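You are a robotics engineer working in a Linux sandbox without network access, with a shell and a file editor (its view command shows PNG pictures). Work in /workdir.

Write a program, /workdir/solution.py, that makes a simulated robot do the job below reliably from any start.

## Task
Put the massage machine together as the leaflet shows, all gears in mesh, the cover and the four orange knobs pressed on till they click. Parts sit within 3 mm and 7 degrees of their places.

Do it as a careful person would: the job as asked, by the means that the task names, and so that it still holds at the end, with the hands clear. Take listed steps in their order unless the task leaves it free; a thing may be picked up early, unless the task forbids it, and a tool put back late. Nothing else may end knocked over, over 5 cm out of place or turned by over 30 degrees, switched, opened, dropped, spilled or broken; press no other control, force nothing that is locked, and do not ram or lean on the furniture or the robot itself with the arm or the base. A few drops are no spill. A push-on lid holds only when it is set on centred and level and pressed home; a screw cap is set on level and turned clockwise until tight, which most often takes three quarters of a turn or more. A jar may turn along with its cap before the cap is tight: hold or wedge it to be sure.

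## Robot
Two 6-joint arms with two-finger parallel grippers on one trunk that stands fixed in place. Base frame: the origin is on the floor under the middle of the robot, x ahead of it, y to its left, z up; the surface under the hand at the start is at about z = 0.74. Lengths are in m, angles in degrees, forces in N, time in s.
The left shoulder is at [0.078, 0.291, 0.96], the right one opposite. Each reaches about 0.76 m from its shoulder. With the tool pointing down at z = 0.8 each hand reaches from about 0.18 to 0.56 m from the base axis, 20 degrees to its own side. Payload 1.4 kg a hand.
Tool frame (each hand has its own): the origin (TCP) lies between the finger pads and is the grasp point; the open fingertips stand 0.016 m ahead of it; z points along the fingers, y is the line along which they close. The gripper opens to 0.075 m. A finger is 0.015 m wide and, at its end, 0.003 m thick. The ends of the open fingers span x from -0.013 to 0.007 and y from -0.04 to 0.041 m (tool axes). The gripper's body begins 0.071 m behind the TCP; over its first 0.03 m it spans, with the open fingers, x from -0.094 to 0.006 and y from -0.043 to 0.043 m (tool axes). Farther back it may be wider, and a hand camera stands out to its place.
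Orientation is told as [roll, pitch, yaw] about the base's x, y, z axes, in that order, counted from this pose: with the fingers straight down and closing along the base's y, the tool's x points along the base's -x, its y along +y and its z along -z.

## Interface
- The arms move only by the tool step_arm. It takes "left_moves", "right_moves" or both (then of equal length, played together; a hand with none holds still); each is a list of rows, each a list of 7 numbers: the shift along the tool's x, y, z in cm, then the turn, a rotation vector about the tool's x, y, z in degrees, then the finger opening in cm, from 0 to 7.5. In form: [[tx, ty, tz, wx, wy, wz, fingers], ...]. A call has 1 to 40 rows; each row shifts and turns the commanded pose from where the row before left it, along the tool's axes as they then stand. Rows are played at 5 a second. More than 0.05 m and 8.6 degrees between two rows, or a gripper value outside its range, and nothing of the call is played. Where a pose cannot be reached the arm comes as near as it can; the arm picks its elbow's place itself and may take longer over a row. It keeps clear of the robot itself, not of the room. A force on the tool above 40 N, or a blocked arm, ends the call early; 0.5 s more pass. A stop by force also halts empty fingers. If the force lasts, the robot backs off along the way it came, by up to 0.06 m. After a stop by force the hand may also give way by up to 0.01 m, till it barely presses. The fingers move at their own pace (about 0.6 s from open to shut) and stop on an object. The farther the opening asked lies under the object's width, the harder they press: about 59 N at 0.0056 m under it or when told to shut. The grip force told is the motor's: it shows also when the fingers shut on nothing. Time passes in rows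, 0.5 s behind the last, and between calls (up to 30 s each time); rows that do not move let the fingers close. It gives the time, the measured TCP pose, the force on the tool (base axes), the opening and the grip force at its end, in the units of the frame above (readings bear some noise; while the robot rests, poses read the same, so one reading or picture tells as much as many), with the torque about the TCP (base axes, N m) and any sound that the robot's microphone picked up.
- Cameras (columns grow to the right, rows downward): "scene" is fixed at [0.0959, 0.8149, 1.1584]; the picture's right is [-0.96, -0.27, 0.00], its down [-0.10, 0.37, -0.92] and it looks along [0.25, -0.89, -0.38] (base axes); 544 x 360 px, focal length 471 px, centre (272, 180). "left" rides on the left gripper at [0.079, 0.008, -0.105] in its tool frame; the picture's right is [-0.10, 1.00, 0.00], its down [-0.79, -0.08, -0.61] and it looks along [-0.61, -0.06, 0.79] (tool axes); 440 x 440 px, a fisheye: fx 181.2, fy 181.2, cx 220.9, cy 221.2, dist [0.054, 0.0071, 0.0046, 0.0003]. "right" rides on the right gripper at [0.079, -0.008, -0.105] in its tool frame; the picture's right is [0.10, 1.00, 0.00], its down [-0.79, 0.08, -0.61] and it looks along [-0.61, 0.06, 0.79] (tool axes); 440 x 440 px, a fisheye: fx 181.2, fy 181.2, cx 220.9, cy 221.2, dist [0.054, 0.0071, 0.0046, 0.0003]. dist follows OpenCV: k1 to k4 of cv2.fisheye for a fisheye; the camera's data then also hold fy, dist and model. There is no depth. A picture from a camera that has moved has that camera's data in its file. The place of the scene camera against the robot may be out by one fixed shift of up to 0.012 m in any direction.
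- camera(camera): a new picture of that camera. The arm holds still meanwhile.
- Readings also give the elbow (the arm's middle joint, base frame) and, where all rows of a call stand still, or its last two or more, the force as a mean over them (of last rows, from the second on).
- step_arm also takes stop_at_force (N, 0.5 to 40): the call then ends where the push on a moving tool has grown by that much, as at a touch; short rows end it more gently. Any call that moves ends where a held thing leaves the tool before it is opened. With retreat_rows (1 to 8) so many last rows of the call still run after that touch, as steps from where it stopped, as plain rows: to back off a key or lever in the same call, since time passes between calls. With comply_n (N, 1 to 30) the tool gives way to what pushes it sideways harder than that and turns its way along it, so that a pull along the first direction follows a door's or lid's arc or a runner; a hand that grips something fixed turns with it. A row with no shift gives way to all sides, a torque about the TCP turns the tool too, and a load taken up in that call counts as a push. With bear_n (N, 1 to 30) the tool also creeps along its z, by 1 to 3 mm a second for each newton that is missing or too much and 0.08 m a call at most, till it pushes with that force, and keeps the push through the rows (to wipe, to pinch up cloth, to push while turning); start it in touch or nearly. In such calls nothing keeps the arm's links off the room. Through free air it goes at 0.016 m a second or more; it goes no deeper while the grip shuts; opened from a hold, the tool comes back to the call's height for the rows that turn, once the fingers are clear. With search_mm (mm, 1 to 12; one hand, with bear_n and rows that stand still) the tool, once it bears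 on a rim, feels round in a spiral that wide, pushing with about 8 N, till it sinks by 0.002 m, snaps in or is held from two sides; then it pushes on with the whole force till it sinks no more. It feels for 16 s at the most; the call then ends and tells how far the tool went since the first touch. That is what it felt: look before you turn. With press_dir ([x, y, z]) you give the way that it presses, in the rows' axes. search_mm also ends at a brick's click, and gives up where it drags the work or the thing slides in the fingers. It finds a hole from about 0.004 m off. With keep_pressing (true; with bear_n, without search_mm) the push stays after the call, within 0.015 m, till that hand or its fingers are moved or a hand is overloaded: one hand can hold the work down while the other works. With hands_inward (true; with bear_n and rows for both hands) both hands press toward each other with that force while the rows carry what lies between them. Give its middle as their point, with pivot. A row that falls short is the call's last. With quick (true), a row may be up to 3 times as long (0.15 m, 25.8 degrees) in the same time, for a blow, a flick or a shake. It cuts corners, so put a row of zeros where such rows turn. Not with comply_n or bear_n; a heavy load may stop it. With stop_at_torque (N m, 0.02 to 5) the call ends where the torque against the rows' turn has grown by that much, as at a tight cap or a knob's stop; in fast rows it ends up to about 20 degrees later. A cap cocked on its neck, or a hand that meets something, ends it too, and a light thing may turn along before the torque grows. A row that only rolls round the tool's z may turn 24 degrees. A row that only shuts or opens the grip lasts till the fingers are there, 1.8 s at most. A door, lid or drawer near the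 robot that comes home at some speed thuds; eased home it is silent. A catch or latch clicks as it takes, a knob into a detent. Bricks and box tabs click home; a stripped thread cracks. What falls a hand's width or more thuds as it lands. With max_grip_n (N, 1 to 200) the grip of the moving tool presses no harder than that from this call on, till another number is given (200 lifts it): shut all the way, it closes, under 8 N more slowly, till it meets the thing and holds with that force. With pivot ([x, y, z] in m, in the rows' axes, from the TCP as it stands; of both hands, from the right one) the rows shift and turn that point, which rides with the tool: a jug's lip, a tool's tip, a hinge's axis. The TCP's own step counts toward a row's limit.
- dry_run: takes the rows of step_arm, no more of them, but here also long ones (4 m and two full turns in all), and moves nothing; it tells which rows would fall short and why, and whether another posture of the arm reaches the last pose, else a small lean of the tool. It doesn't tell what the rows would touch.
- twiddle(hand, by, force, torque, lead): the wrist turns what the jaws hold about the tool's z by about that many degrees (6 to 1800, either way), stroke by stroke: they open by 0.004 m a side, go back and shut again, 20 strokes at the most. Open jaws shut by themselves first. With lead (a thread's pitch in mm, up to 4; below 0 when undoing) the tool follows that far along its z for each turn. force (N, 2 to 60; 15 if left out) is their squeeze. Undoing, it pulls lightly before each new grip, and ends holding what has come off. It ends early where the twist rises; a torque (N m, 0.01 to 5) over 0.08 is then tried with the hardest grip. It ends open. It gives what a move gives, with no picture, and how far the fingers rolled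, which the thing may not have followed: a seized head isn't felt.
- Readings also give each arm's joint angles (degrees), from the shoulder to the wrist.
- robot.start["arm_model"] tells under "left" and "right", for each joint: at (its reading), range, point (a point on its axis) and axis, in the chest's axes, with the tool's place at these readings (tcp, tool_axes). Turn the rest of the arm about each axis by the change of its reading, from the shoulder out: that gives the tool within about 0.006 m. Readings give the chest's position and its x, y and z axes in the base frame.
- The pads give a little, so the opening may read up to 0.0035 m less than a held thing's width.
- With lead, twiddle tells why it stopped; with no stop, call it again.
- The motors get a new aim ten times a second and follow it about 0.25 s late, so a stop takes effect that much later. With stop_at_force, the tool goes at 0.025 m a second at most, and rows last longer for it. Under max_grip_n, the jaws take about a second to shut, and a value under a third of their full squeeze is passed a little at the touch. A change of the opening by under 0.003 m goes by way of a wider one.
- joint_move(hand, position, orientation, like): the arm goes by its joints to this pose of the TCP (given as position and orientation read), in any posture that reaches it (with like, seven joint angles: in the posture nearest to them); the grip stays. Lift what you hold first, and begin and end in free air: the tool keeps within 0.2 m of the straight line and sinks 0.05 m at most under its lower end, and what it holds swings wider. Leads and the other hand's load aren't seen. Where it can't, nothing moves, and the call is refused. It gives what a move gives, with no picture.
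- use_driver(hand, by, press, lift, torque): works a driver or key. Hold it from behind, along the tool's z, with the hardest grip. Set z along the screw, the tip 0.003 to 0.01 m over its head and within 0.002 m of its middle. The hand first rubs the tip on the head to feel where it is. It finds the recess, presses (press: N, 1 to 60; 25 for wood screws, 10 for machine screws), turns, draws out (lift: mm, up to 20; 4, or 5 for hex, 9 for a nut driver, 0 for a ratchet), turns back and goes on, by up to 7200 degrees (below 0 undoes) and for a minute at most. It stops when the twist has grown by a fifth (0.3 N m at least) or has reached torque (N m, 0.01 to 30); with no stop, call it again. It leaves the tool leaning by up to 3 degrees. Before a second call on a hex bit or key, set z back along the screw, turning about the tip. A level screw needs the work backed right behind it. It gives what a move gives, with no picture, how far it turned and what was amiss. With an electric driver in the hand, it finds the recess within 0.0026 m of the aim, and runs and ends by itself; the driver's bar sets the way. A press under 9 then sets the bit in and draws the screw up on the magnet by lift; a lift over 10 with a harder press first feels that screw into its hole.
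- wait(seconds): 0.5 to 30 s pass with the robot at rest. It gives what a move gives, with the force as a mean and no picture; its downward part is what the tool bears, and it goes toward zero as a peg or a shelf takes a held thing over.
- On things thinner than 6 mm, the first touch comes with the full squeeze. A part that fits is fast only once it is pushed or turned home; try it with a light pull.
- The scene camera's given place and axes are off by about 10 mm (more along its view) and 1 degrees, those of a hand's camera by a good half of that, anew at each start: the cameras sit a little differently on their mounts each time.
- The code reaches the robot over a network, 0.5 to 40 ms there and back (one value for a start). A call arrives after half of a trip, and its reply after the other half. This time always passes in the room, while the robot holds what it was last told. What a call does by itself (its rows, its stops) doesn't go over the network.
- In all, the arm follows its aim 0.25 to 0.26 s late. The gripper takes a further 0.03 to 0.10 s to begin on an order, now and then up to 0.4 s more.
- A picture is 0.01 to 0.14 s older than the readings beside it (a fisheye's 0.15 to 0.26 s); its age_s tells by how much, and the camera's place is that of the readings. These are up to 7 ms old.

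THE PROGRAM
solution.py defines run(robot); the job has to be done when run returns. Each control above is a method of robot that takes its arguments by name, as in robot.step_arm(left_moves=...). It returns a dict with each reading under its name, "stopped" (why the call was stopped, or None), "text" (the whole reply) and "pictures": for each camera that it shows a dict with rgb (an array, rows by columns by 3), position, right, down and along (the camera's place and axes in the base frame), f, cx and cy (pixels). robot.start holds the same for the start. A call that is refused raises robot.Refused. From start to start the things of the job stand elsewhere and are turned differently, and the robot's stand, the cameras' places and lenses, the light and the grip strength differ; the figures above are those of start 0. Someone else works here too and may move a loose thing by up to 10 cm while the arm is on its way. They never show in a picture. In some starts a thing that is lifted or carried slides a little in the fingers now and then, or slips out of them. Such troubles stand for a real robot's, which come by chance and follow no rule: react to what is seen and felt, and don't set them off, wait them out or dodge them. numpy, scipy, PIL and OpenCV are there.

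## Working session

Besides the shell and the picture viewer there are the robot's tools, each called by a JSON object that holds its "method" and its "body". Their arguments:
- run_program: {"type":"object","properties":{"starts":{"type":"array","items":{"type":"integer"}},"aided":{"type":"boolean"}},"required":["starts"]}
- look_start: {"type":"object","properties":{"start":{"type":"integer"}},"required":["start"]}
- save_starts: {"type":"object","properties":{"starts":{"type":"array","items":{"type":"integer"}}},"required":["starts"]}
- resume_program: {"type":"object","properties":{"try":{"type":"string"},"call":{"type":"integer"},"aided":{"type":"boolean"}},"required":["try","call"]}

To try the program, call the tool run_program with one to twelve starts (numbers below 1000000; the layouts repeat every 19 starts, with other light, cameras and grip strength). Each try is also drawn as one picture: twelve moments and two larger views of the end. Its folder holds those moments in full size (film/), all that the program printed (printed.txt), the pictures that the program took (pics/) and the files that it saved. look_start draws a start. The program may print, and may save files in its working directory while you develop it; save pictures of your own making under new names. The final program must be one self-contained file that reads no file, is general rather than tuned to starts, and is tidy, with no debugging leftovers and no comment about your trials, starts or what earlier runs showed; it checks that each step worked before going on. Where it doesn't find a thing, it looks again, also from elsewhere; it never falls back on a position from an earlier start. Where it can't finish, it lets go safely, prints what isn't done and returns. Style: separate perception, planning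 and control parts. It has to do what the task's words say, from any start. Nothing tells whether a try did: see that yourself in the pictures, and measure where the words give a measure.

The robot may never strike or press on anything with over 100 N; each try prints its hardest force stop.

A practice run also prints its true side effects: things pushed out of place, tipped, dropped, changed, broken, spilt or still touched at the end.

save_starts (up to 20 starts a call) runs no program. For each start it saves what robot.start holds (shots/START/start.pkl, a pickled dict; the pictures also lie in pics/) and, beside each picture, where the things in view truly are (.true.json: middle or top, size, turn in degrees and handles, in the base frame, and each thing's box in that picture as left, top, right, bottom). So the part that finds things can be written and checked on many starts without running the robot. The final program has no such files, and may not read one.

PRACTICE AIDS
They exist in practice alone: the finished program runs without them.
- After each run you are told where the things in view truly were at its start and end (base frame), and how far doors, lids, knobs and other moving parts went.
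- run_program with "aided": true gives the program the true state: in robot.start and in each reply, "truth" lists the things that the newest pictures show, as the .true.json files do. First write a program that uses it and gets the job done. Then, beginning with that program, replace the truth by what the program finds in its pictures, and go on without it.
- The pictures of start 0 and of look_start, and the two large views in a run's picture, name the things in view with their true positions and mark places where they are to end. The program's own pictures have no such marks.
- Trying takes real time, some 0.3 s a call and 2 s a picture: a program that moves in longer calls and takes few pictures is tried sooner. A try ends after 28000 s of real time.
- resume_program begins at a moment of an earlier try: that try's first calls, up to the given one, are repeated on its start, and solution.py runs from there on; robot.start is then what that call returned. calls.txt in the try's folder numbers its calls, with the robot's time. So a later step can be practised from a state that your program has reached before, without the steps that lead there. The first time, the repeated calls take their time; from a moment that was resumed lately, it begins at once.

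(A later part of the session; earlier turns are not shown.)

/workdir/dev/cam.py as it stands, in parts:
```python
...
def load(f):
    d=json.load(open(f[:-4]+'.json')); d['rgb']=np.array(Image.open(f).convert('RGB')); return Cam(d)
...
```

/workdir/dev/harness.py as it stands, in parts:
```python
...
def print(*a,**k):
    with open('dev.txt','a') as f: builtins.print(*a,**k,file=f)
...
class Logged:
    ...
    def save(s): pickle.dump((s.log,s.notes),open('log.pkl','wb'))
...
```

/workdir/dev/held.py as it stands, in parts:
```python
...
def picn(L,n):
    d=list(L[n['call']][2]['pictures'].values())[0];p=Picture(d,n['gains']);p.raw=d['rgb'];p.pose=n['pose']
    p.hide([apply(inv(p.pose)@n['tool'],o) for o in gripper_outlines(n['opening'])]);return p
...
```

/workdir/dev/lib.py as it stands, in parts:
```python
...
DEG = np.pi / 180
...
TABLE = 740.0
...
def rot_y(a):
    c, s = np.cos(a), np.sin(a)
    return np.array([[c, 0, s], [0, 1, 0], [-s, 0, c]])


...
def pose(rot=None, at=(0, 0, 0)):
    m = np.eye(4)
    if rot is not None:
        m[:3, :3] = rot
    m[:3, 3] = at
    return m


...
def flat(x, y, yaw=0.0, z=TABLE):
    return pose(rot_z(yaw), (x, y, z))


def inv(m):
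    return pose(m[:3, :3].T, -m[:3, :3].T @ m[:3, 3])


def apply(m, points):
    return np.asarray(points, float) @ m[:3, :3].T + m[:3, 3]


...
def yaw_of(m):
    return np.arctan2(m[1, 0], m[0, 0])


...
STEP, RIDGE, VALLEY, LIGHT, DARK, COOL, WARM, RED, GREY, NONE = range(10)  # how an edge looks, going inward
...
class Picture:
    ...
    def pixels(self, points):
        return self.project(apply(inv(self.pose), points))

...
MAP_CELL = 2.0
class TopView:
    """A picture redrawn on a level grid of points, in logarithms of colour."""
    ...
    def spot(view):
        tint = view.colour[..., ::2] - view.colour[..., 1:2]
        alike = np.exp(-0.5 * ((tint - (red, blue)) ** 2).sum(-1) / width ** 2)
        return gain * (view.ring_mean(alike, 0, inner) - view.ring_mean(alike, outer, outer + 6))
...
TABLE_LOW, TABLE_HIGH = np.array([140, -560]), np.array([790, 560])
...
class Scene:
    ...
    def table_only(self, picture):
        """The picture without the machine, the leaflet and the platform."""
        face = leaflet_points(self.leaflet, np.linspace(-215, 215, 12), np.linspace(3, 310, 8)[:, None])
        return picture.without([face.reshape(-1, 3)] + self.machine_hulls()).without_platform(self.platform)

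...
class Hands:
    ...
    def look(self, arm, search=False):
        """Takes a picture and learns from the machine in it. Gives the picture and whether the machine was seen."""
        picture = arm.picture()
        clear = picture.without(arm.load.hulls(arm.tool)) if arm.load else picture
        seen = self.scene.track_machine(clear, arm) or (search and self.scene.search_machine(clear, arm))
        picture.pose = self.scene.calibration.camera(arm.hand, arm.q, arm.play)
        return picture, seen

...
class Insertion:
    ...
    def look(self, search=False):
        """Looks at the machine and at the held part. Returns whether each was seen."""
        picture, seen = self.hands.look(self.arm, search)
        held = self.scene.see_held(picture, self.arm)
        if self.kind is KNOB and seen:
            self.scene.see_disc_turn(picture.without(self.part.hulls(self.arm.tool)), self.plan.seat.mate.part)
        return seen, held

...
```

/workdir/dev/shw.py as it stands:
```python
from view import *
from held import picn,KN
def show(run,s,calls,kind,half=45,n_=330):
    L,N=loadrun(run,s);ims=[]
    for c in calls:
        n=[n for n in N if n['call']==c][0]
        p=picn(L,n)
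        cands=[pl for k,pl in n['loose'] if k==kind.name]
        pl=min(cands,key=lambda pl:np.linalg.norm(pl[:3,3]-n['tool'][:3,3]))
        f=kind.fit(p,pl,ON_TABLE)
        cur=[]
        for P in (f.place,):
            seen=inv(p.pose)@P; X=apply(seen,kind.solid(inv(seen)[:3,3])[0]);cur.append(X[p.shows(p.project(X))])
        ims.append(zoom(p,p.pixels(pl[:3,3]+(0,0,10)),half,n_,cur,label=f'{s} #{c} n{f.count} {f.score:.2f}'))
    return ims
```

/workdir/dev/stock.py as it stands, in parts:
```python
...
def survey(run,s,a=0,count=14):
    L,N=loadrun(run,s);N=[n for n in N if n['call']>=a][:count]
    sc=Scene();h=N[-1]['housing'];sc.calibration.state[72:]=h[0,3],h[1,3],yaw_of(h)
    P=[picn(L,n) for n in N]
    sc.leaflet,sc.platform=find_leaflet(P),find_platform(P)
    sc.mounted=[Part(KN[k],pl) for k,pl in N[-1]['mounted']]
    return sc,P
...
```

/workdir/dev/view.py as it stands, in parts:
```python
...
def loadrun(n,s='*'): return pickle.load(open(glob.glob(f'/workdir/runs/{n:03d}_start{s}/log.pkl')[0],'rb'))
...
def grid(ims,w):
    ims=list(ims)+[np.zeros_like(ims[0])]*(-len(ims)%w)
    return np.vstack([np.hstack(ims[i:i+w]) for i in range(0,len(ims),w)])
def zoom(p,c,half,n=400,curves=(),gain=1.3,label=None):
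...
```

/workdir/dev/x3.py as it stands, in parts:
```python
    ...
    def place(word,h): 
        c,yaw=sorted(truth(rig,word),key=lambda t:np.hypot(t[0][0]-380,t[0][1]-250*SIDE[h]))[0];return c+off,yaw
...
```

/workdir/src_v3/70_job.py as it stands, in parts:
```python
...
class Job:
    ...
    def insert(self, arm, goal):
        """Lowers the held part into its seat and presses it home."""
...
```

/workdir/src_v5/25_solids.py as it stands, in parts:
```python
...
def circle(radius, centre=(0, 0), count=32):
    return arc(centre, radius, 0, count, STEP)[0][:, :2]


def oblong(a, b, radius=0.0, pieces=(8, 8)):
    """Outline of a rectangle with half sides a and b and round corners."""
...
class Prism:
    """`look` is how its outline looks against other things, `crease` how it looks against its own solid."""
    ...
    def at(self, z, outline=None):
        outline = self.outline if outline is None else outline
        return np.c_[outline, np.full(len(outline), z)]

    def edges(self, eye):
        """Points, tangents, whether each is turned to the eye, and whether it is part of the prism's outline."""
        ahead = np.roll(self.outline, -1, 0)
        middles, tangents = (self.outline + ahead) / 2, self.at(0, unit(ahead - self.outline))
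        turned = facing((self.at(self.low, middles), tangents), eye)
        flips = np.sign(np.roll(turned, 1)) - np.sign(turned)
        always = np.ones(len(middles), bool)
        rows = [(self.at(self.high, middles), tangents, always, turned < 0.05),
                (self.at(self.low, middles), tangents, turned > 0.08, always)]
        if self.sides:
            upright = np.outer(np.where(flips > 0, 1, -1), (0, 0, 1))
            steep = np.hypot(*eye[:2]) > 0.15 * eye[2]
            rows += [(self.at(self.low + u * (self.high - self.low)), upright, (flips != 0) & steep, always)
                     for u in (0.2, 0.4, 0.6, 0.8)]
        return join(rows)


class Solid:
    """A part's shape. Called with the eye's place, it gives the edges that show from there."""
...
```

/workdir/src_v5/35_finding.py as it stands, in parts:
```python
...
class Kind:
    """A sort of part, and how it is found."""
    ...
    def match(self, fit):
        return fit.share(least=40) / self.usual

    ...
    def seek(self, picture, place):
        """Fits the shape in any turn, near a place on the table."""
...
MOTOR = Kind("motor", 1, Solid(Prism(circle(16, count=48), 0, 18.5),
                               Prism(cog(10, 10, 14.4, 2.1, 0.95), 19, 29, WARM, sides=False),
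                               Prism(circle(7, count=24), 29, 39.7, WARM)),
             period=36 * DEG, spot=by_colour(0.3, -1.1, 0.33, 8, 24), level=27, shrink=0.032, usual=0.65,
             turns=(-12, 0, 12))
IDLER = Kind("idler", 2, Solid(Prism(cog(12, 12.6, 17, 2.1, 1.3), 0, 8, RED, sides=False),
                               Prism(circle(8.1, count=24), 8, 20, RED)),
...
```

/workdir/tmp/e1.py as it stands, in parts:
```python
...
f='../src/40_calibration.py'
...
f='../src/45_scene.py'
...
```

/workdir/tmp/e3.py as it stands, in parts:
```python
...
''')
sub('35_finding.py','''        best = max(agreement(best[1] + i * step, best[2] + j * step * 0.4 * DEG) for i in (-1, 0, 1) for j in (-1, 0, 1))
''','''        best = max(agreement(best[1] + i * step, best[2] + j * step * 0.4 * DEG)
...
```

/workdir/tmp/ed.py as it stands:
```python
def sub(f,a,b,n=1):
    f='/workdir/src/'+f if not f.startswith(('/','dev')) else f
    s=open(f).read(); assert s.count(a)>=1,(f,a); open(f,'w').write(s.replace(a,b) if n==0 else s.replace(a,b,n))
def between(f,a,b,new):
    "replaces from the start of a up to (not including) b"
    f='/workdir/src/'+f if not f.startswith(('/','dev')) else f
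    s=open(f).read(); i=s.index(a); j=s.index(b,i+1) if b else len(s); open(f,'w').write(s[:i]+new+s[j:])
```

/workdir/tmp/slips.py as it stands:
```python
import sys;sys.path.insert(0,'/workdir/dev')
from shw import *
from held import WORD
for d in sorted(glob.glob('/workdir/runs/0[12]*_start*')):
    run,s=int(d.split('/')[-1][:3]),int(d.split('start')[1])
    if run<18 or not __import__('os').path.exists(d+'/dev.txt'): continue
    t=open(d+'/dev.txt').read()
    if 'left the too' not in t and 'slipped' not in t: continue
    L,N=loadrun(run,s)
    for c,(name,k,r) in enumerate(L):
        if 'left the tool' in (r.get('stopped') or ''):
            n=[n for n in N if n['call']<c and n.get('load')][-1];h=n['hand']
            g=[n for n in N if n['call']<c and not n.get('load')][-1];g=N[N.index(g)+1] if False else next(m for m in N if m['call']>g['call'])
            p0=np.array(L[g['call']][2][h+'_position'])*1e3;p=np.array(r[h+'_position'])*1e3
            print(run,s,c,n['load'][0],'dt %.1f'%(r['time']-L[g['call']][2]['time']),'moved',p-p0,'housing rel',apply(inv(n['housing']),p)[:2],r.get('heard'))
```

```bash
cd /workdir && cat dev/slips.py dev/slidestat.py; grep -H "left the tool" runs/02[1-5]*/dev.txt | cut -c1-200; grep -H "slipped" runs/02[1-5]*/dev.txt | cut -c1-200
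```

```text
import sys,os;sys.path.insert(0,'/workdir/dev')
from shw import *
for d in sorted(glob.glob('/workdir/runs/0*_start*')):
    run,s=int(d.split('/')[-1][:3]),int(d.split('start')[1])
    if run<int(sys.argv[1]) or not os.path.exists(d+'/dev.txt'): continue
    t=open(d+'/dev.txt').read()
    if 'left the too' not in t and 'slipped' not in t: continue
    L,N=loadrun(run,s)
    for c,(name,k,r) in enumerate(L):
        if 'left the tool' in (r.get('stopped') or ''):
            n=[n for n in N if n['call']<c and n.get('load')][-1];h=n['hand']
            g=max(i for i in range(c) if L[i][1].get(h+'_moves') and L[i][1][h+'_moves'][0][6]==0 and L[i-1][2].get(h+'_finger_force',0)<10 and not (L[i-1][1].get(h+'_moves') and L[i-1][1][h+'_moves'][0][6]==0) and L[i-1][0]=='step_arm')
            p0=np.array(L[g][2][h+'_position'])*1e3;p=np.array(r[h+'_position'])*1e3
            print(run,s,c,n['load'][0],'dt %.1f'%(r['time']-L[g][2]['time']),'moved',p-p0,'housing rel',apply(inv(n['housing']),p)[:2],r.get('heard'),'grip',L[g][2][h+'_finger_force'])
import sys,re;sys.path.insert(0,'/workdir/dev')
from shw import *
def one(d):
    run,s=int(d.split('/')[-1][:3]),int(d.split('start')[1]);L,N=loadrun(run,s);out=[]
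    txt=open(d+'/dev.txt').read()
    for m in re.finditer(r'#(\d+) look(?:\(no machine\))? est \[([^\]]*)\] true \[([^\]]*)\].*\n(?:  votes.*\n)?  #\1 held',txt):
        c=int(m[1]);dz=float(m[3].split()[2])-float(m[2].split()[2])
        n=[n for n in N if n['call']==c][0];k=KN[n['load'][0]];p=picn(L,n)
        sc=Scene();h=n['housing'];sc.calibration.state[72:]=h[0,3],h[1,3],yaw_of(h)
        here=n['tool']@n['load'][1];p=sc.past_walls(p,here);r=[]
        for slid in (0,5,10):
            f=k.fit(p,shift(z=-slid)@here,doubt_at(inv(n['load'][1])@shift(z=14),FIRM)+covariance((0,0,3,0,0,0)))
            r.append((f.share(least=25),f.count,(f.place-here)[2,3]))
        out.append((run,s,c,k.name,dz,np.array(r)))
    return out
if __name__=='__main__':
    from multiprocessing import Pool
    D=sorted(g for r in sys.argv[1:] for g in glob.glob(f'/workdir/runs/{int(r):03d}_start*'))
    with Pool(2) as pool: R=sum(pool.map(one,D,1),[])
    pickle.dump(R,open('/workdir/tmp/slides.pkl','wb'))
    print(len(R))
    for run,s,c,k,dz,r in R:
        other=[x for x in r[1:] if abs(x[2]-r[0,2])>2.5]
        o=max(other,key=lambda x:x[0]) if other else (0,0,0)
        if abs(dz)>3 or o[0]>r[0,0]-0.03 or abs(r[0,2])>2.5: print(run,s,c,k,'true %.1f'%dz,'| stay %.2f n%d %.1f'%tuple(r[0]),'| other %.2f n%d %.1f'%tuple(o))
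runs/021_start11/dev.txt:  #188 t279.9 step_arm {} {'stopped': 'stopped in row 8 (right hand): the held thing left the tool; the commanded pose is now the measured one'}
runs/021_start3/dev.txt:  #350 t542.8 step_arm {} {'stopped': 'stopped in row 1 (right hand): the held thing left the tool; the commanded pose is now the measured one'}
runs/022_start1/dev.txt:  #291 t433.4 step_arm {} {'stopped': 'stopped in row 8 (left hand): the held thing left the tool; the commanded pose is now the measured one'}
runs/022_start2/dev.txt:  #293 t479.8 step_arm {} {'stopped': 'stopped in row 8 (right hand): the held thing left the tool; the commanded pose is now the measured one'}
runs/024_start20/dev.txt:  #241 t361.8 step_arm {} {'stopped': 'stopped in row 7 (left hand): the held thing left the tool; the commanded pose is now the measured one'}
runs/024_start20/dev.txt:  #282 t430.2 step_arm {} {'stopped': 'stopped in row 7 (left hand): the held thing left the tool; the commanded pose is now the measured one'}
runs/025_start40/dev.txt:  #218 t360.6 step_arm {} {'stopped': 'stopped in row 9 (right hand): the held thing left the tool; the commanded pose is now the measured one'}
runs/025_start46/dev.txt:  #62 t109.2 step_arm {} {'stopped': 'stopped in row 8 (right hand): the held thing left the tool; the commanded pose is now the measured one'}
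runs/025_start63/dev.txt:  #225 t349.3 step_arm {} {'stopped': 'stopped in row 8 (left hand): the held thing left the tool; the commanded pose is now the measured one'}
runs/021_start11/dev.txt:SETBACK a part slipped out of the right hand
runs/021_start3/dev.txt:SETBACK a part slipped out of the right hand
runs/022_start1/dev.txt:SETBACK a part slipped out of the left hand
runs/022_start2/dev.txt:SETBACK the disc slipped out of the fingers
runs/022_start2/dev.txt:SETBACK a part slipped out of the right hand
runs/022_start8/dev.txt:SETBACK the disc slipped out of the fingers
runs/023_start3/dev.txt:Trying again, because the motor slipped out of the fingers.
runs/024_start20/dev.txt:Trying again, because a part slipped out of the left hand.
runs/024_start20/dev.txt:Trying again, because a part slipped out of the left hand.
runs/025_start40/dev.txt:Trying again, because a part slipped out of the right hand.
runs/025_start40/dev.txt:Trying again, because the disc slipped out of the fingers.
runs/025_start46/dev.txt:Trying again, because a part slipped out of the right hand.
runs/025_start63/dev.txt:Trying again, because a part slipped out of the left hand.
```

```bash
cd /workdir && export OMP_NUM_THREADS=1 && python dev/slips.py 21; sed -n 1,60p runs/025_start46/dev.txt | cut -c1-220; cat runs/025_start46/calls.txt | sed -n 50,70p | cut -c1-200
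```

```text
21 11 188 cover dt 4.0 moved [28.3 61.8 82.5] housing rel [169.12  41.91] None grip 55.9
21 3 350 cover dt 2.8 moved [ 2.9  0.3 32.8] housing rel [245.36 -58.64] None grip 56.6
22 1 291 disc dt 4.0 moved [-61.3   8.9  81.5] housing rel [-235.77    7.68] None grip 51.5
22 2 293 disc dt 3.9 moved [42.9 22.2 84.2] housing rel [103.26 -85.05] None grip 51.0
24 20 241 disc dt 3.8 moved [-53.8   6.2  81.5] housing rel [-235.46   15.63] None grip 51.5
24 20 282 disc dt 3.8 moved [-49.3   7.2  82.9] housing rel [-232.19   18.73] None grip 50.8
25 40 218 cover dt 4.1 moved [ 78.8 115.1  71.8] housing rel [212.65  42.08] None grip 51.1
25 46 62 motor dt 4.4 moved [-39.5 -14.   75.5] housing rel [-33.17 110.45] None grip 50.7
25 63 225 disc dt 4.0 moved [ 24.8 -93.6  98.6] housing rel [-90.24 -53.75] None grip 50.9
  votes [  5.9  -0.  -11.1 -15.  -13.8  -5.8]
  votes [ 10.1  -5.3 -23.1 -29.3 -23.3  -6.9]
  votes [ 10.1  -5.3 -23.1 -29.3 -23.3  -6.9]
  votes [ 10.9  -1.4 -10.  -12.2 -11.4   4.8]
stock [('bat', 505, -259), ('mot', 477, -25), ('idl', 450, 201), ('idl', 507, -330), ('dri', 470, -182), ('dri', 464, 106), ('cov', 348, -377), ('dis', 233, 129), ('dis', 344, 119), ('kno', 246, 234), ('kno', 210, -332),
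  #31 loose True [ 505.1 -258.9] -70 true-est [ 0.5 -0.1 -0.4  0.4  0. ]
#31 t68 PICK battery right lean 0 heading 21 width 52 cost 1.0 
  #33 loose True [ 505.9 -259.5] -71 true-est [-0.3 -0.3 -0.2  1.4  0. ]
  #33 trim [-1.2  0.9  2.1] -> [-1.2  0.9  2.1] [-0.  -0.3 -1. ] n 0
  #34 trim [-0.3  0.8  0.8] -> [-0.3  0.8  0.8] [-0.1 -0.  -0.3] n 0
  #34 at grasp [0.  0.8] z 0.8
  #36 gripped True w51.4 [-0.4 -0.  33.8]
  #39 look est [-1.5  1.3 50.7 -0.3  0.1  0. ] true [-1.   0.8 51.4  1.   0. ] F [0.1 0.  1.8] w51.4
  #39 held est [-1.5  0.9 50.8 -1.3  0.   0.2] true [-1.   0.8 51.4  1.   0. ] F [0.1 0.  1.8] w51.4
  #42 look est [ 2.3 -1.3 14.6 -0.2 -0.  -0. ] true [ 3.  -2.2 15.4  1.   1. ] F [0.3 0.  0.1] w51.4
  #42 held est [ 2.3 -0.9 14.5  1.   0.  -0.1] true [ 3.  -2.2 15.4  1.   1. ] F [0.3 0.  0.1] w51.4
  #45 trim [-1.3 -2.3 -2. ] -> [-0.1 -0.3 -4.1] [-0.3 -1.3  0. ] n 3
  #47 bear6 est [-0.5  0.7 -0.6  1.4  0.5 -0.1] true  F [ 1.4 -0.1  1.9] w51.4
  #48 look est [-0.3  0.7 -0.6  1.4  0.5 -0.1] true [-0.  -0.2  0.4  1.   1. ] F [ 1.4 -0.1  1.9] w51.4
  #48 home? battery [ 0.1 -0.1 -0.7  0.1  0.   0.2] true [-0.  -0.2  0.4  1.   1. ]
DONE battery [ 0.  -0.3  1.2  0.3  0.1  0.7] true [-0.  -0.2  0.4  1.   0. ]
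  #54 loose True [477.3 -23.8] 12 true-est [ 0.5 -0.1  0.   0.6  0. ]
#54 t98 PICK motor right lean 0 heading 117 width 14 cost 0.1 
  #56 loose True [477.  -24.3] 13 true-est [-0.1  0.2 -0.1 -0.6  0. ]
  #57 trim [-2.7  0.  -2.2] -> [ 1.  -0.6 -4.7] [-0.2  0.6  0. ] n 1
  #58 trim [-0.5 -0.2 -0.5] -> [-0.5 -0.2 -0.5] [-0.1  0.1 -0.1] n 0
  #58 at grasp [-0.1  0.5] z -0.5
  #60 gripped True w12.6 [-1.  -0.1 46.5]
  #62 t109.2 step_arm {} {'stopped': 'stopped in row 8 (right hand): the held thing left the tool; the commanded pose is now the measured one'}
Trying again, because a part slipped out of the right hand.
  votes [ 12.6   5.9 -14.2 -19.  -13.9   1.3]
  votes [ 22.2   4.1 -25.9 -38.  -28.3   0.3]
  votes [ 28.2  -1.6 -41.  -55.7 -45.1  -0.3]
  votes [ 36.4  -5.2 -55.4 -75.6 -61.    0.6]
  votes [  5.   -2.4 -13.  -11.6  -9.2  -3.2]
stock [('mot', 507, 14), ('idl', 451, 202), ('idl', 509, -331), ('dri', 470, -181), ('dri', 464, 107), ('cov', 351, -378), ('dis', 344, 119), ('dis', 234, 130), ('kno', 246, 236), ('kno', 196, -25), ('kno', 212, -330), (
  #96 loose False [507.   13.6] 3 true-est [-2.   4.  -4.   5.4 91. ]
Trying again, because the motor is no longer in its place.
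  votes [ 13.   -1.9 -10.7 -13.   -7.    1.2]
  votes [ 22.1   0.4 -22.6 -25.4 -16.3   1.5]
  votes [ 26.9  -4.5 -36.2 -43.3 -26.7   7.8]
  votes [ 36.6  -5.4 -52.  -62.5 -42.7   8.1]
  votes [ 13.8  -6.6 -13.4 -13.7 -12.8   0.6]
  votes [ 20.1  -6.8 -27.  -28.6 -22.2  -0.6]
  votes [ 29.8  -7.6 -35.3 -39.2 -34.2  -2.5]
stock [('idl', 452, 202), ('idl', 508, -329), ('dri', 470, -181), ('dri', 464, 108), ('cov', 349, -376), ('dis', 234, 131), ('dis', 344, 120), ('kno', 247, 234), ('kno', 211, -333), ('kno', 196, -25), ('kno', 284, -212)]
  votes [ 13.1  -2.2 -10.5 -12.3  -6.9   1.1]
  votes [ 22.2   0.1 -22.5 -24.6 -16.5   1.3]
  votes [ 27.   -4.7 -35.9 -42.4 -26.7   7.4]
  votes [ 36.7  -5.5 -52.  -62.2 -42.9   7.6]
  votes [ 46.1  -7.3 -66.6 -80.5 -55.    9.5]
  votes [ 52.9  -6.9 -82.5 -97.8 -67.3   6.8]
  votes [ 13.6  -7.2 -13.6 -13.5 -12.7   0.4]
  votes [ 19.8  -7.6 -27.2 -28.5 -22.2  -0.8]
  votes [ 29.5  -8.5 -35.3 -39.  -34.3  -2.6]
  votes [ 39.9 -12.4 -50.8 -56.5 -46.   -1.8]
stock [('idl', 452, 202), ('idl', 509, -330), ('dri', 471, -181), ('dri', 466, 109), ('cov', 349, -377), ('dis', 234, 131), ('dis', 344, 120), ('kno', 248, 235), ('kno', 212, -333), ('kno', 195, -25), ('kno', 285, -212)]
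  votes [ 12.9  -2.  -10.6 -13.   -6.9   1.2]
  votes [ 22.1   0.1 -22.5 -25.3 -16.4   1.2]
  votes [ 26.7  -4.7 -36.  -43.2 -26.7   7.4]
50 92.0 s step_arm
51 92.1 s camera
52 93.6 s dry_run
53 98.5 s step_arm
54 98.6 s camera
55 100.9 s step_arm
56 100.9 s camera
57 102.1 s step_arm
58 103.7 s step_arm
59 104.8 s step_arm
60 104.8 s camera
61 107.0 s step_arm
62 109.2 s step_arm
63 109.9 s joint_move
64 111.1 s step_arm
65 113.2 s step_arm
66 113.2 s camera
67 113.3 s camera
68 117.3 s step_arm
69 121.9 s step_arm
70 121.9 s camera
```

```bash
cd /workdir && cat > tmp/s1.py <<'E'
import glob,re,collections
cnt=collections.Counter();sl=collections.defaultdict(list)
for d in sorted(glob.glob('runs/02[1-5]_start*')):
    t=open(d+'/dev.txt').read()
    for blk in re.split(r'\n(?=#\d+ t\d+ PICK)',t)[1:]:
        k=blk.split()[3];cnt[k]+=1
        if 'slipped' in blk and 'DONE' not in blk: sl[k].append(d[5:].replace('_start','/')+':OUT');continue
        m=re.search(r'look(?:\(no machine\))? est \[([^\]]*)\] true \[([^\]]*)\]',blk)
        if m:
            dz=float(m[2].split()[2])-float(m[1].split()[2])
            if dz<-2.5 and dz>-40: sl[k].append(d[5:].replace('_start','/')+':%.0f'%dz)
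for k in cnt: print(k,cnt[k],sl[k])
E
python tmp/s1.py; ls runs/025_start46; python - <<'E'
import pickle
L,N=pickle.load(open('/workdir/runs/025_start46/log.pkl','rb'))
for c in (60,66,67,70,96):
    for t in L[c][2].get('truth') or []:
        if 'motor' in t['name']: print(c,t)
E
```

```text
battery 75 ['022/1:-3', '023/30:-5']
motor 62 ['023/3:OUT', '025/46:OUT']
idler 120 ['021/10:-36', '021/11:-31', '021/13:-32', '021/3:-33', '021/7:-32', '022/1:-36', '022/12:-31', '022/15:-33', '022/16:-35', '022/17:-32', '022/18:-33', '022/4:-33', '022/5:-38', '022/8:-33', '022/9:-35', '023/1:-32', '023/22:-35', '023/25:-34', '023/27:-34', '023/3:-33', '023/30:-33', '023/33:-33', '023/36:-31', '023/9:-34', '024/20:-34', '024/23:-36', '024/26:-32', '024/29:-34', '024/32:-35', '024/44:-35', '024/47:-36', '024/55:-35', '025/34:-32', '025/35:-34', '025/37:-35', '025/40:-34', '025/41:-36', '025/45:-33', '025/63:-34', '025/66:-32', '025/68:-33']
drive 123 ['024/24:-7', '025/45:-4', '025/45:-3', '025/63:-11', '025/63:-4']
cover 59 ['021/11:OUT', '021/3:-9', '021/3:OUT', '021/3:-13', '021/3:-9', '022/6:-4', '023/22:-9', '023/3:-9', '025/38:-4', '025/40:OUT', '025/41:-9', '025/52:-3', '025/63:-4']
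disc 122 ['022/1:OUT', '022/2:OUT', '022/2:OUT', '022/8:OUT', '024/20:OUT', '024/20:OUT', '025/40:OUT', '025/63:OUT', '025/66:-7']
knob 228 []
calls.txt
dev.txt
film
film.png
log.pkl
pics
printed.txt
solution.py
60 {'name': 'gear motor', 'centre': [0.472, -0.017, 0.76], 'size': [0.032, 0.032, 0.04], 'yaw': -95.0, 'tilt': 0, 'foot_top_z': [0.74, 0.78]}
66 {'name': 'gear motor', 'centre': [0.505, 0.023, 0.756], 'size': [0.032, 0.032, 0.04], 'yaw': 117.0, 'tilt': 91, 'foot_top_z': [0.736, 0.776]}
67 {'name': 'gear motor', 'centre': [0.505, 0.023, 0.756], 'size': [0.032, 0.032, 0.04], 'yaw': 117.0, 'tilt': 91, 'foot_top_z': [0.736, 0.776]}
70 {'name': 'gear motor', 'centre': [0.505, 0.023, 0.756], 'size': [0.032, 0.032, 0.04], 'yaw': 117.0, 'tilt': 91, 'foot_top_z': [0.736, 0.776]}
96 {'name': 'gear motor', 'centre': [0.505, 0.023, 0.756], 'size': [0.032, 0.032, 0.04], 'yaw': 117.0, 'tilt': 91, 'foot_top_z': [0.736, 0.776]}
```

```bash
cd /workdir/dev && export OMP_NUM_THREADS=1 && cat > ../tmp/f1.py <<'E'
import sys;sys.path.insert(0,'/workdir/dev')
from shw import *
L,N=loadrun(25,46);ims=[]
for n in N:
    if 66<=n['call']<=96:
        p=picn(L,n);ims.append(zoom(p,p.pixels(np.array([507,20,756.])),45,240,label=n['call'],gain=1.2))
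save(grid(ims,5))
E
python ../tmp/f1.py
```

```text
(no output)
```

View /workdir/tmp/a.png

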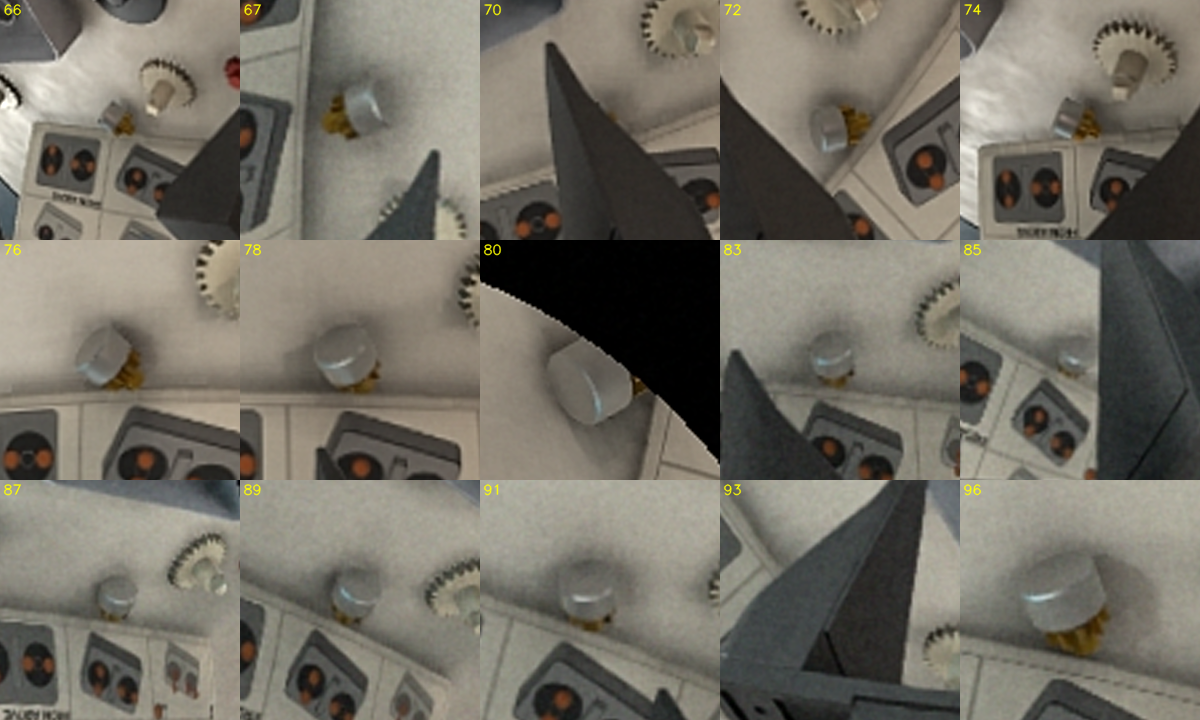

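```bash
cd /workdir/tmp && export OMP_NUM_THREADS=1 && cat > e2.py <<'E'
from ed import *
s=open('/workdir/src/25_solids.py').read().rstrip('\n')+'''


class Lying(Solid):
    """A round solid on its side, with its top toward x; `origin` is a height on its axis."""

    def __init__(self, solid, origin):
        half = solid.height / 2
        super().__init__(Prism(oblong(half, solid.radius) + (half - origin, 0), 0, 2 * solid.radius))
        self.solid, self.foot = solid, pose(rot_y(90 * DEG), (-origin, 0, solid.radius))
        self.base = apply(self.foot, solid.base)

    def all_edges(self, eye):
        points, tangents, kinds, shown = self.solid.all_edges(apply(inv(self.foot), eye))
        return apply(self.foot, points), tangents @ self.foot[:3, :3].T, kinds, shown
'''
open('/workdir/src/25_solids.py','w').write(s)
sub('35_finding.py','''IDLER = Kind("idler"''','''FALLEN = Kind("motor", 1, Lying(Solid(Prism(circle(16), 0, 18.5, GREY), Prism(circle(13.5), 19, 29, WARM, WARM),
                                      Prism(circle(7, count=16), 29, 39.7, WARM, NONE)), 27),
              period=360 * DEG, spot=MOTOR.spot, level=16, shrink=0.02, usual=0.6, turns=tuple(range(0, 360, 20)))
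IDLER = Kind("idler"''')
E
python e2.py; cd ..; ./build.sh dev/none.py; cat > tmp/f2.py <<'E'
import sys;sys.path.insert(0,'/workdir/dev')
from shw import *
L,N=loadrun(25,46);ims=[]
for n in N:
    if 66<=n['call']<=96:
        p=picn(L,n);f=FALLEN.seek(p,flat(511,24));g=MOTOR.seek(p,flat(511,24))
        X=apply(f.seen,FALLEN.solid(inv(f.seen)[:3,3])[0])
        print(n['call'],f.count,'%.2f'%FALLEN.match(f),f.place[:3,3],round(yaw_of(f.place)/DEG),'upright %.2f'%MOTOR.match(g))
        ims.append(zoom(p,p.pixels(np.array([507,20,756.])),35,240,[X],label=n['call'],gain=1.2))
save(grid(ims,5))
E
python tmp/f2.py
```

```text
66 89 1.13 [515.31  21.02 740.22] 36 upright 0.77
67 66 0.92 [515.6   18.53 740.04] 29 upright 0.53
70 29 0.38 [522.25  24.03 740.  ] -154 upright 0.45
72 73 0.83 [515.97  18.8  740.07] 29 upright 0.60
74 86 1.15 [515.44  19.56 740.17] 32 upright 0.83
76 66 0.93 [515.27  17.83 740.01] 26 upright 0.57
78 57 0.73 [517.22  16.95 740.02] 23 upright 0.53
80 24 0.68 [517.76  18.86 740.06] 25 upright 0.45
83 57 0.60 [512.86  22.36 739.85] 38 upright 0.75
85 32 0.70 [501.7   24.68 739.97] 55 upright 0.55
87 53 1.00 [510.94  21.07 740.  ] 42 upright 0.63
89 55 0.94 [513.15  19.75 740.07] 38 upright 0.63
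91 54 0.70 [516.05  17.44 740.03] 28 upright 0.53
93 0 0.00 [511.  24. 740.] 0 upright 0.00
96 61 0.93 [518.9  19.4 740.1] 26 upright 0.48
```

View /workdir/tmp/a.png

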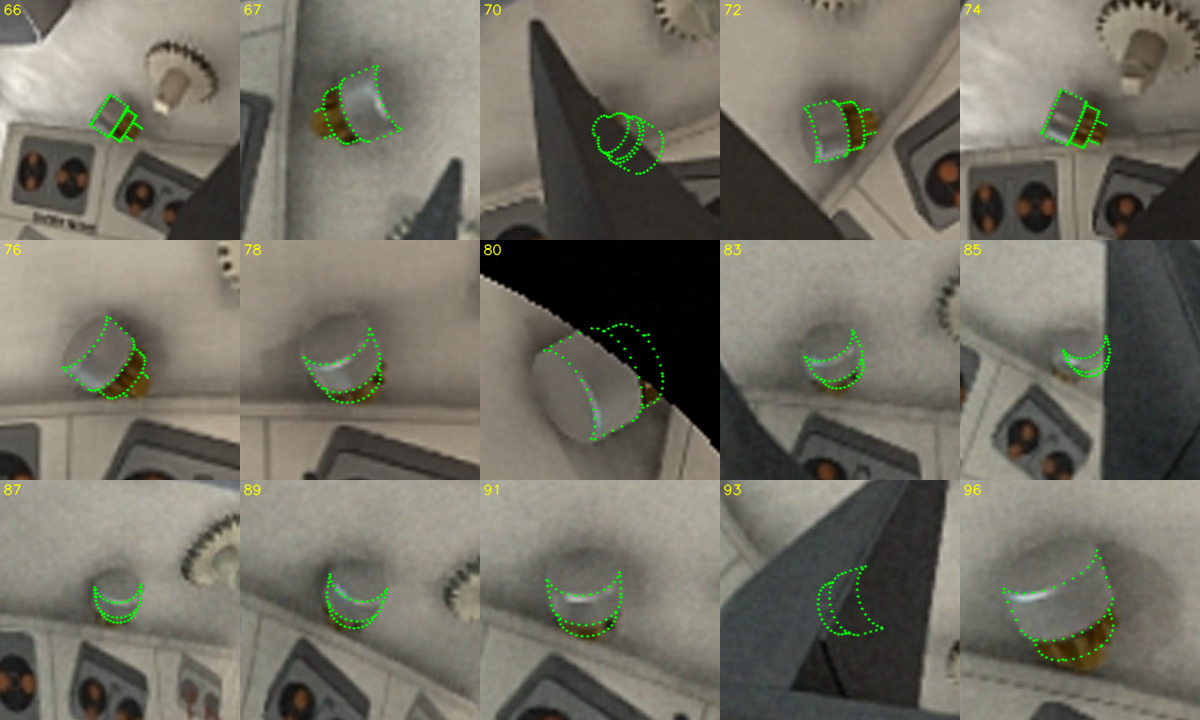

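```bash
cd /workdir/tmp && export OMP_NUM_THREADS=1 && cat > e3.py <<'E'
from ed import *
sub('25_solids.py','''        rows = [(self.at(self.high, middles), tangents, always, turned < 0.05),
                (self.at(self.low, middles), tangents, turned > 0.08, always)]
''','''        top, foot = np.sign(eye[2] - np.array([self.high, self.low]))
        rows = [(self.at(self.high, middles), top * tangents, always, top * turned < 0.05),
                (self.at(self.low, middles), foot * tangents, (turned > 0.08) | (foot < 0), foot * turned > 0)]
''')
E
python e3.py; cd ..; ./build.sh dev/none.py; python tmp/f2.py
```

```text
66 112 1.14 [514.67  20.11 740.08] 33 upright 0.77
67 90 0.99 [515.91  18.65 739.99] 27 upright 0.53
70 14 0.21 [508.04  22.31 739.98] 39 upright 0.45
72 94 1.19 [516.18  18.68 739.99] 28 upright 0.60
74 111 1.16 [515.06  19.28 740.13] 32 upright 0.83
76 91 1.14 [515.77  18.38 739.91] 27 upright 0.57
78 81 1.00 [517.15  18.74 740.  ] 27 upright 0.53
80 41 1.12 [518.54  20.14 740.08] 28 upright 0.45
83 81 1.07 [517.62  19.58 740.01] 23 upright 0.75
85 71 0.95 [518.43  21.07 740.1 ] 35 upright 0.55
87 82 1.23 [517.49  19.06 740.08] 27 upright 0.63
89 82 1.13 [517.52  18.75 739.97] 29 upright 0.63
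91 82 0.99 [516.79  18.58 740.01] 30 upright 0.53
93 0 0.00 [511.  24. 740.] 0 upright 0.00
96 86 0.98 [519.09  19.74 740.03] 27 upright 0.48
```

View /workdir/tmp/a.png

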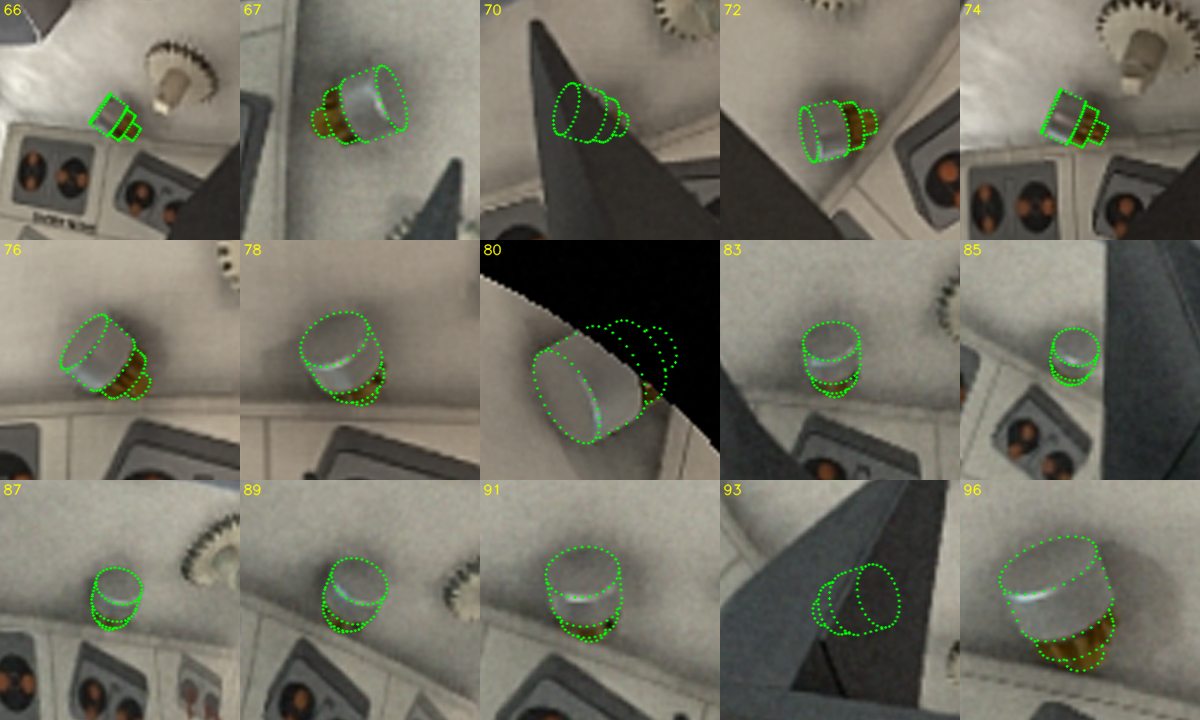

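```bash
cd /workdir/tmp && export OMP_NUM_THREADS=1 && cat > f3.py <<'E'
import sys;sys.path.insert(0,'/workdir/dev')
from stock import *
def scores(sc,P,kind,low=TABLE_LOW,high=TABLE_HIGH):
    pictures=[sc.table_only(p) for p in P]
    axes = [np.arange(a - kind.solid.radius - 15, b + kind.solid.radius + 15, MAP_CELL) for a, b in zip(low, high)]
    points = np.stack(np.meshgrid(*axes, TABLE + kind.level), -1)[:, :, 0]
    views = [TopView(picture, points) for picture in pictures]
    signs = np.array([cv2.GaussianBlur(view.weight * np.maximum(kind.spot(view), 0), (0, 0), 1) for view in views])
    marks = signs.sum(0) / (sum(view.weight for view in views) + 0.1)
    r,c=np.unravel_index(marks.argmax(),marks.shape)
    fits = [kind.seek(pictures[i], flat(*points[r, c, :2])) for i in np.argsort(-signs[:, r, c])[:3]]
    m=list(map(kind.match,fits))
    return 'mark %.2f'%marks[r,c]+' m %.2f %.2f %.2f'%tuple(m)+' S %.2f'%((sum(m)+max(m))*np.sqrt(marks[r,c]))
def one(a):
    sc,P=survey(*a);return a,scores(sc,P,MOTOR),'|',scores(sc,P,FALLEN)
from multiprocessing import Pool
J=[(25,46,66),(25,46,97),(25,46,130)]+[(int(d.split('/')[-1][:3]),int(d.split('start')[1])) for d in sorted(glob.glob('/workdir/runs/02[45]_start*'))]
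with Pool(2) as p:
    for r in p.imap(one,J): print(*r)
E
time python f3.py
```

```text
(25, 46, 66) mark 0.37 m 0.56 0.66 0.75 S 1.66 | mark 0.36 m 0.99 0.59 1.15 S 2.32
(25, 46, 97) mark 0.23 m 0.54 0.63 0.70 S 1.23 | mark 0.24 m 0.92 1.02 1.17 S 2.09
(25, 46, 130) mark 0.19 m 0.45 0.47 0.20 S 0.68 | mark 0.22 m 0.83 0.82 0.64 S 1.45
(24, 19) mark 0.67 m 0.99 1.07 0.97 S 3.34 | mark 0.64 m 0.75 0.89 1.13 S 3.14
(24, 20) mark 0.70 m 1.11 0.93 1.08 S 3.53 | mark 0.68 m 0.73 0.69 0.85 S 2.58
(24, 23) mark 0.68 m 0.93 1.03 0.98 S 3.26 | mark 0.68 m 0.75 1.06 1.03 S 3.21
(24, 24) mark 0.77 m 0.92 1.04 0.99 S 3.51 | mark 0.77 m 1.19 1.12 0.79 S 3.76
(24, 26) mark 0.72 m 0.86 0.99 0.97 S 3.24 | mark 0.69 m 0.98 0.79 0.81 S 2.96
(24, 29) mark 0.70 m 0.92 1.05 0.89 S 3.26 | mark 0.65 m 0.67 0.93 0.85 S 2.73
(24, 31) mark 0.72 m 0.91 0.97 0.90 S 3.17 | mark 0.66 m 1.16 0.98 0.85 S 3.36
(24, 32) mark 0.65 m 1.04 1.01 0.84 S 3.17 | mark 0.60 m 0.76 1.06 1.00 S 3.00
(24, 44) mark 0.74 m 0.83 0.95 0.94 S 3.15 | mark 0.68 m 0.72 0.87 0.83 S 2.70
(24, 47) mark 0.69 m 1.15 0.97 1.06 S 3.60 | mark 0.72 m 0.62 0.72 0.70 S 2.34
(24, 49) mark 0.73 m 0.73 0.82 0.86 S 2.78 | mark 0.68 m 0.98 0.70 0.83 S 2.88
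(24, 55) mark 0.79 m 1.01 0.94 0.89 S 3.42 | mark 0.69 m 0.82 0.81 0.71 S 2.64
(25, 34) mark 0.77 m 0.85 0.97 0.93 S 3.25 | mark 0.68 m 0.84 0.97 0.85 S 2.98
(25, 35) mark 0.65 m 1.15 1.22 1.04 S 3.73 | mark 0.63 m 0.83 0.83 0.76 S 2.56
(25, 37) mark 0.67 m 0.94 1.02 0.97 S 3.23 | mark 0.64 m 1.02 1.15 1.05 S 3.49
(25, 38) mark 0.70 m 0.92 0.79 0.93 S 2.98 | mark 0.71 m 0.95 0.75 1.03 S 3.18
(25, 40) mark 0.77 m 0.94 0.90 0.86 S 3.20 | mark 0.68 m 0.72 0.77 1.02 S 2.91
(25, 41) mark 0.41 m 0.95 0.96 0.93 S 2.45 | mark 0.41 m 0.71 0.78 0.77 S 1.95
(25, 45) mark 0.70 m 1.05 1.10 1.13 S 3.70 | mark 0.63 m 0.89 0.86 0.99 S 2.95
(25, 46) mark 0.71 m 1.13 1.05 1.06 S 3.67 | mark 0.69 m 0.78 0.99 1.06 S 3.23
(25, 52) mark 0.77 m 0.91 0.88 0.88 S 3.15 | mark 0.74 m 0.76 0.82 0.80 S 2.75
(25, 63) mark 0.75 m 0.81 0.84 0.87 S 2.95 | mark 0.71 m 0.96 0.71 0.90 S 2.98
(25, 66) mark 0.69 m 1.15 1.04 1.04 S 3.65 | mark 0.69 m 0.61 0.82 0.76 S 2.49
(25, 68) mark 0.79 m 0.87 0.84 0.98 S 3.25 | mark 0.72 m 0.84 0.89 0.69 S 2.81
real	1m51.317s
user	2m36.167s
sys	0m3.229s
```

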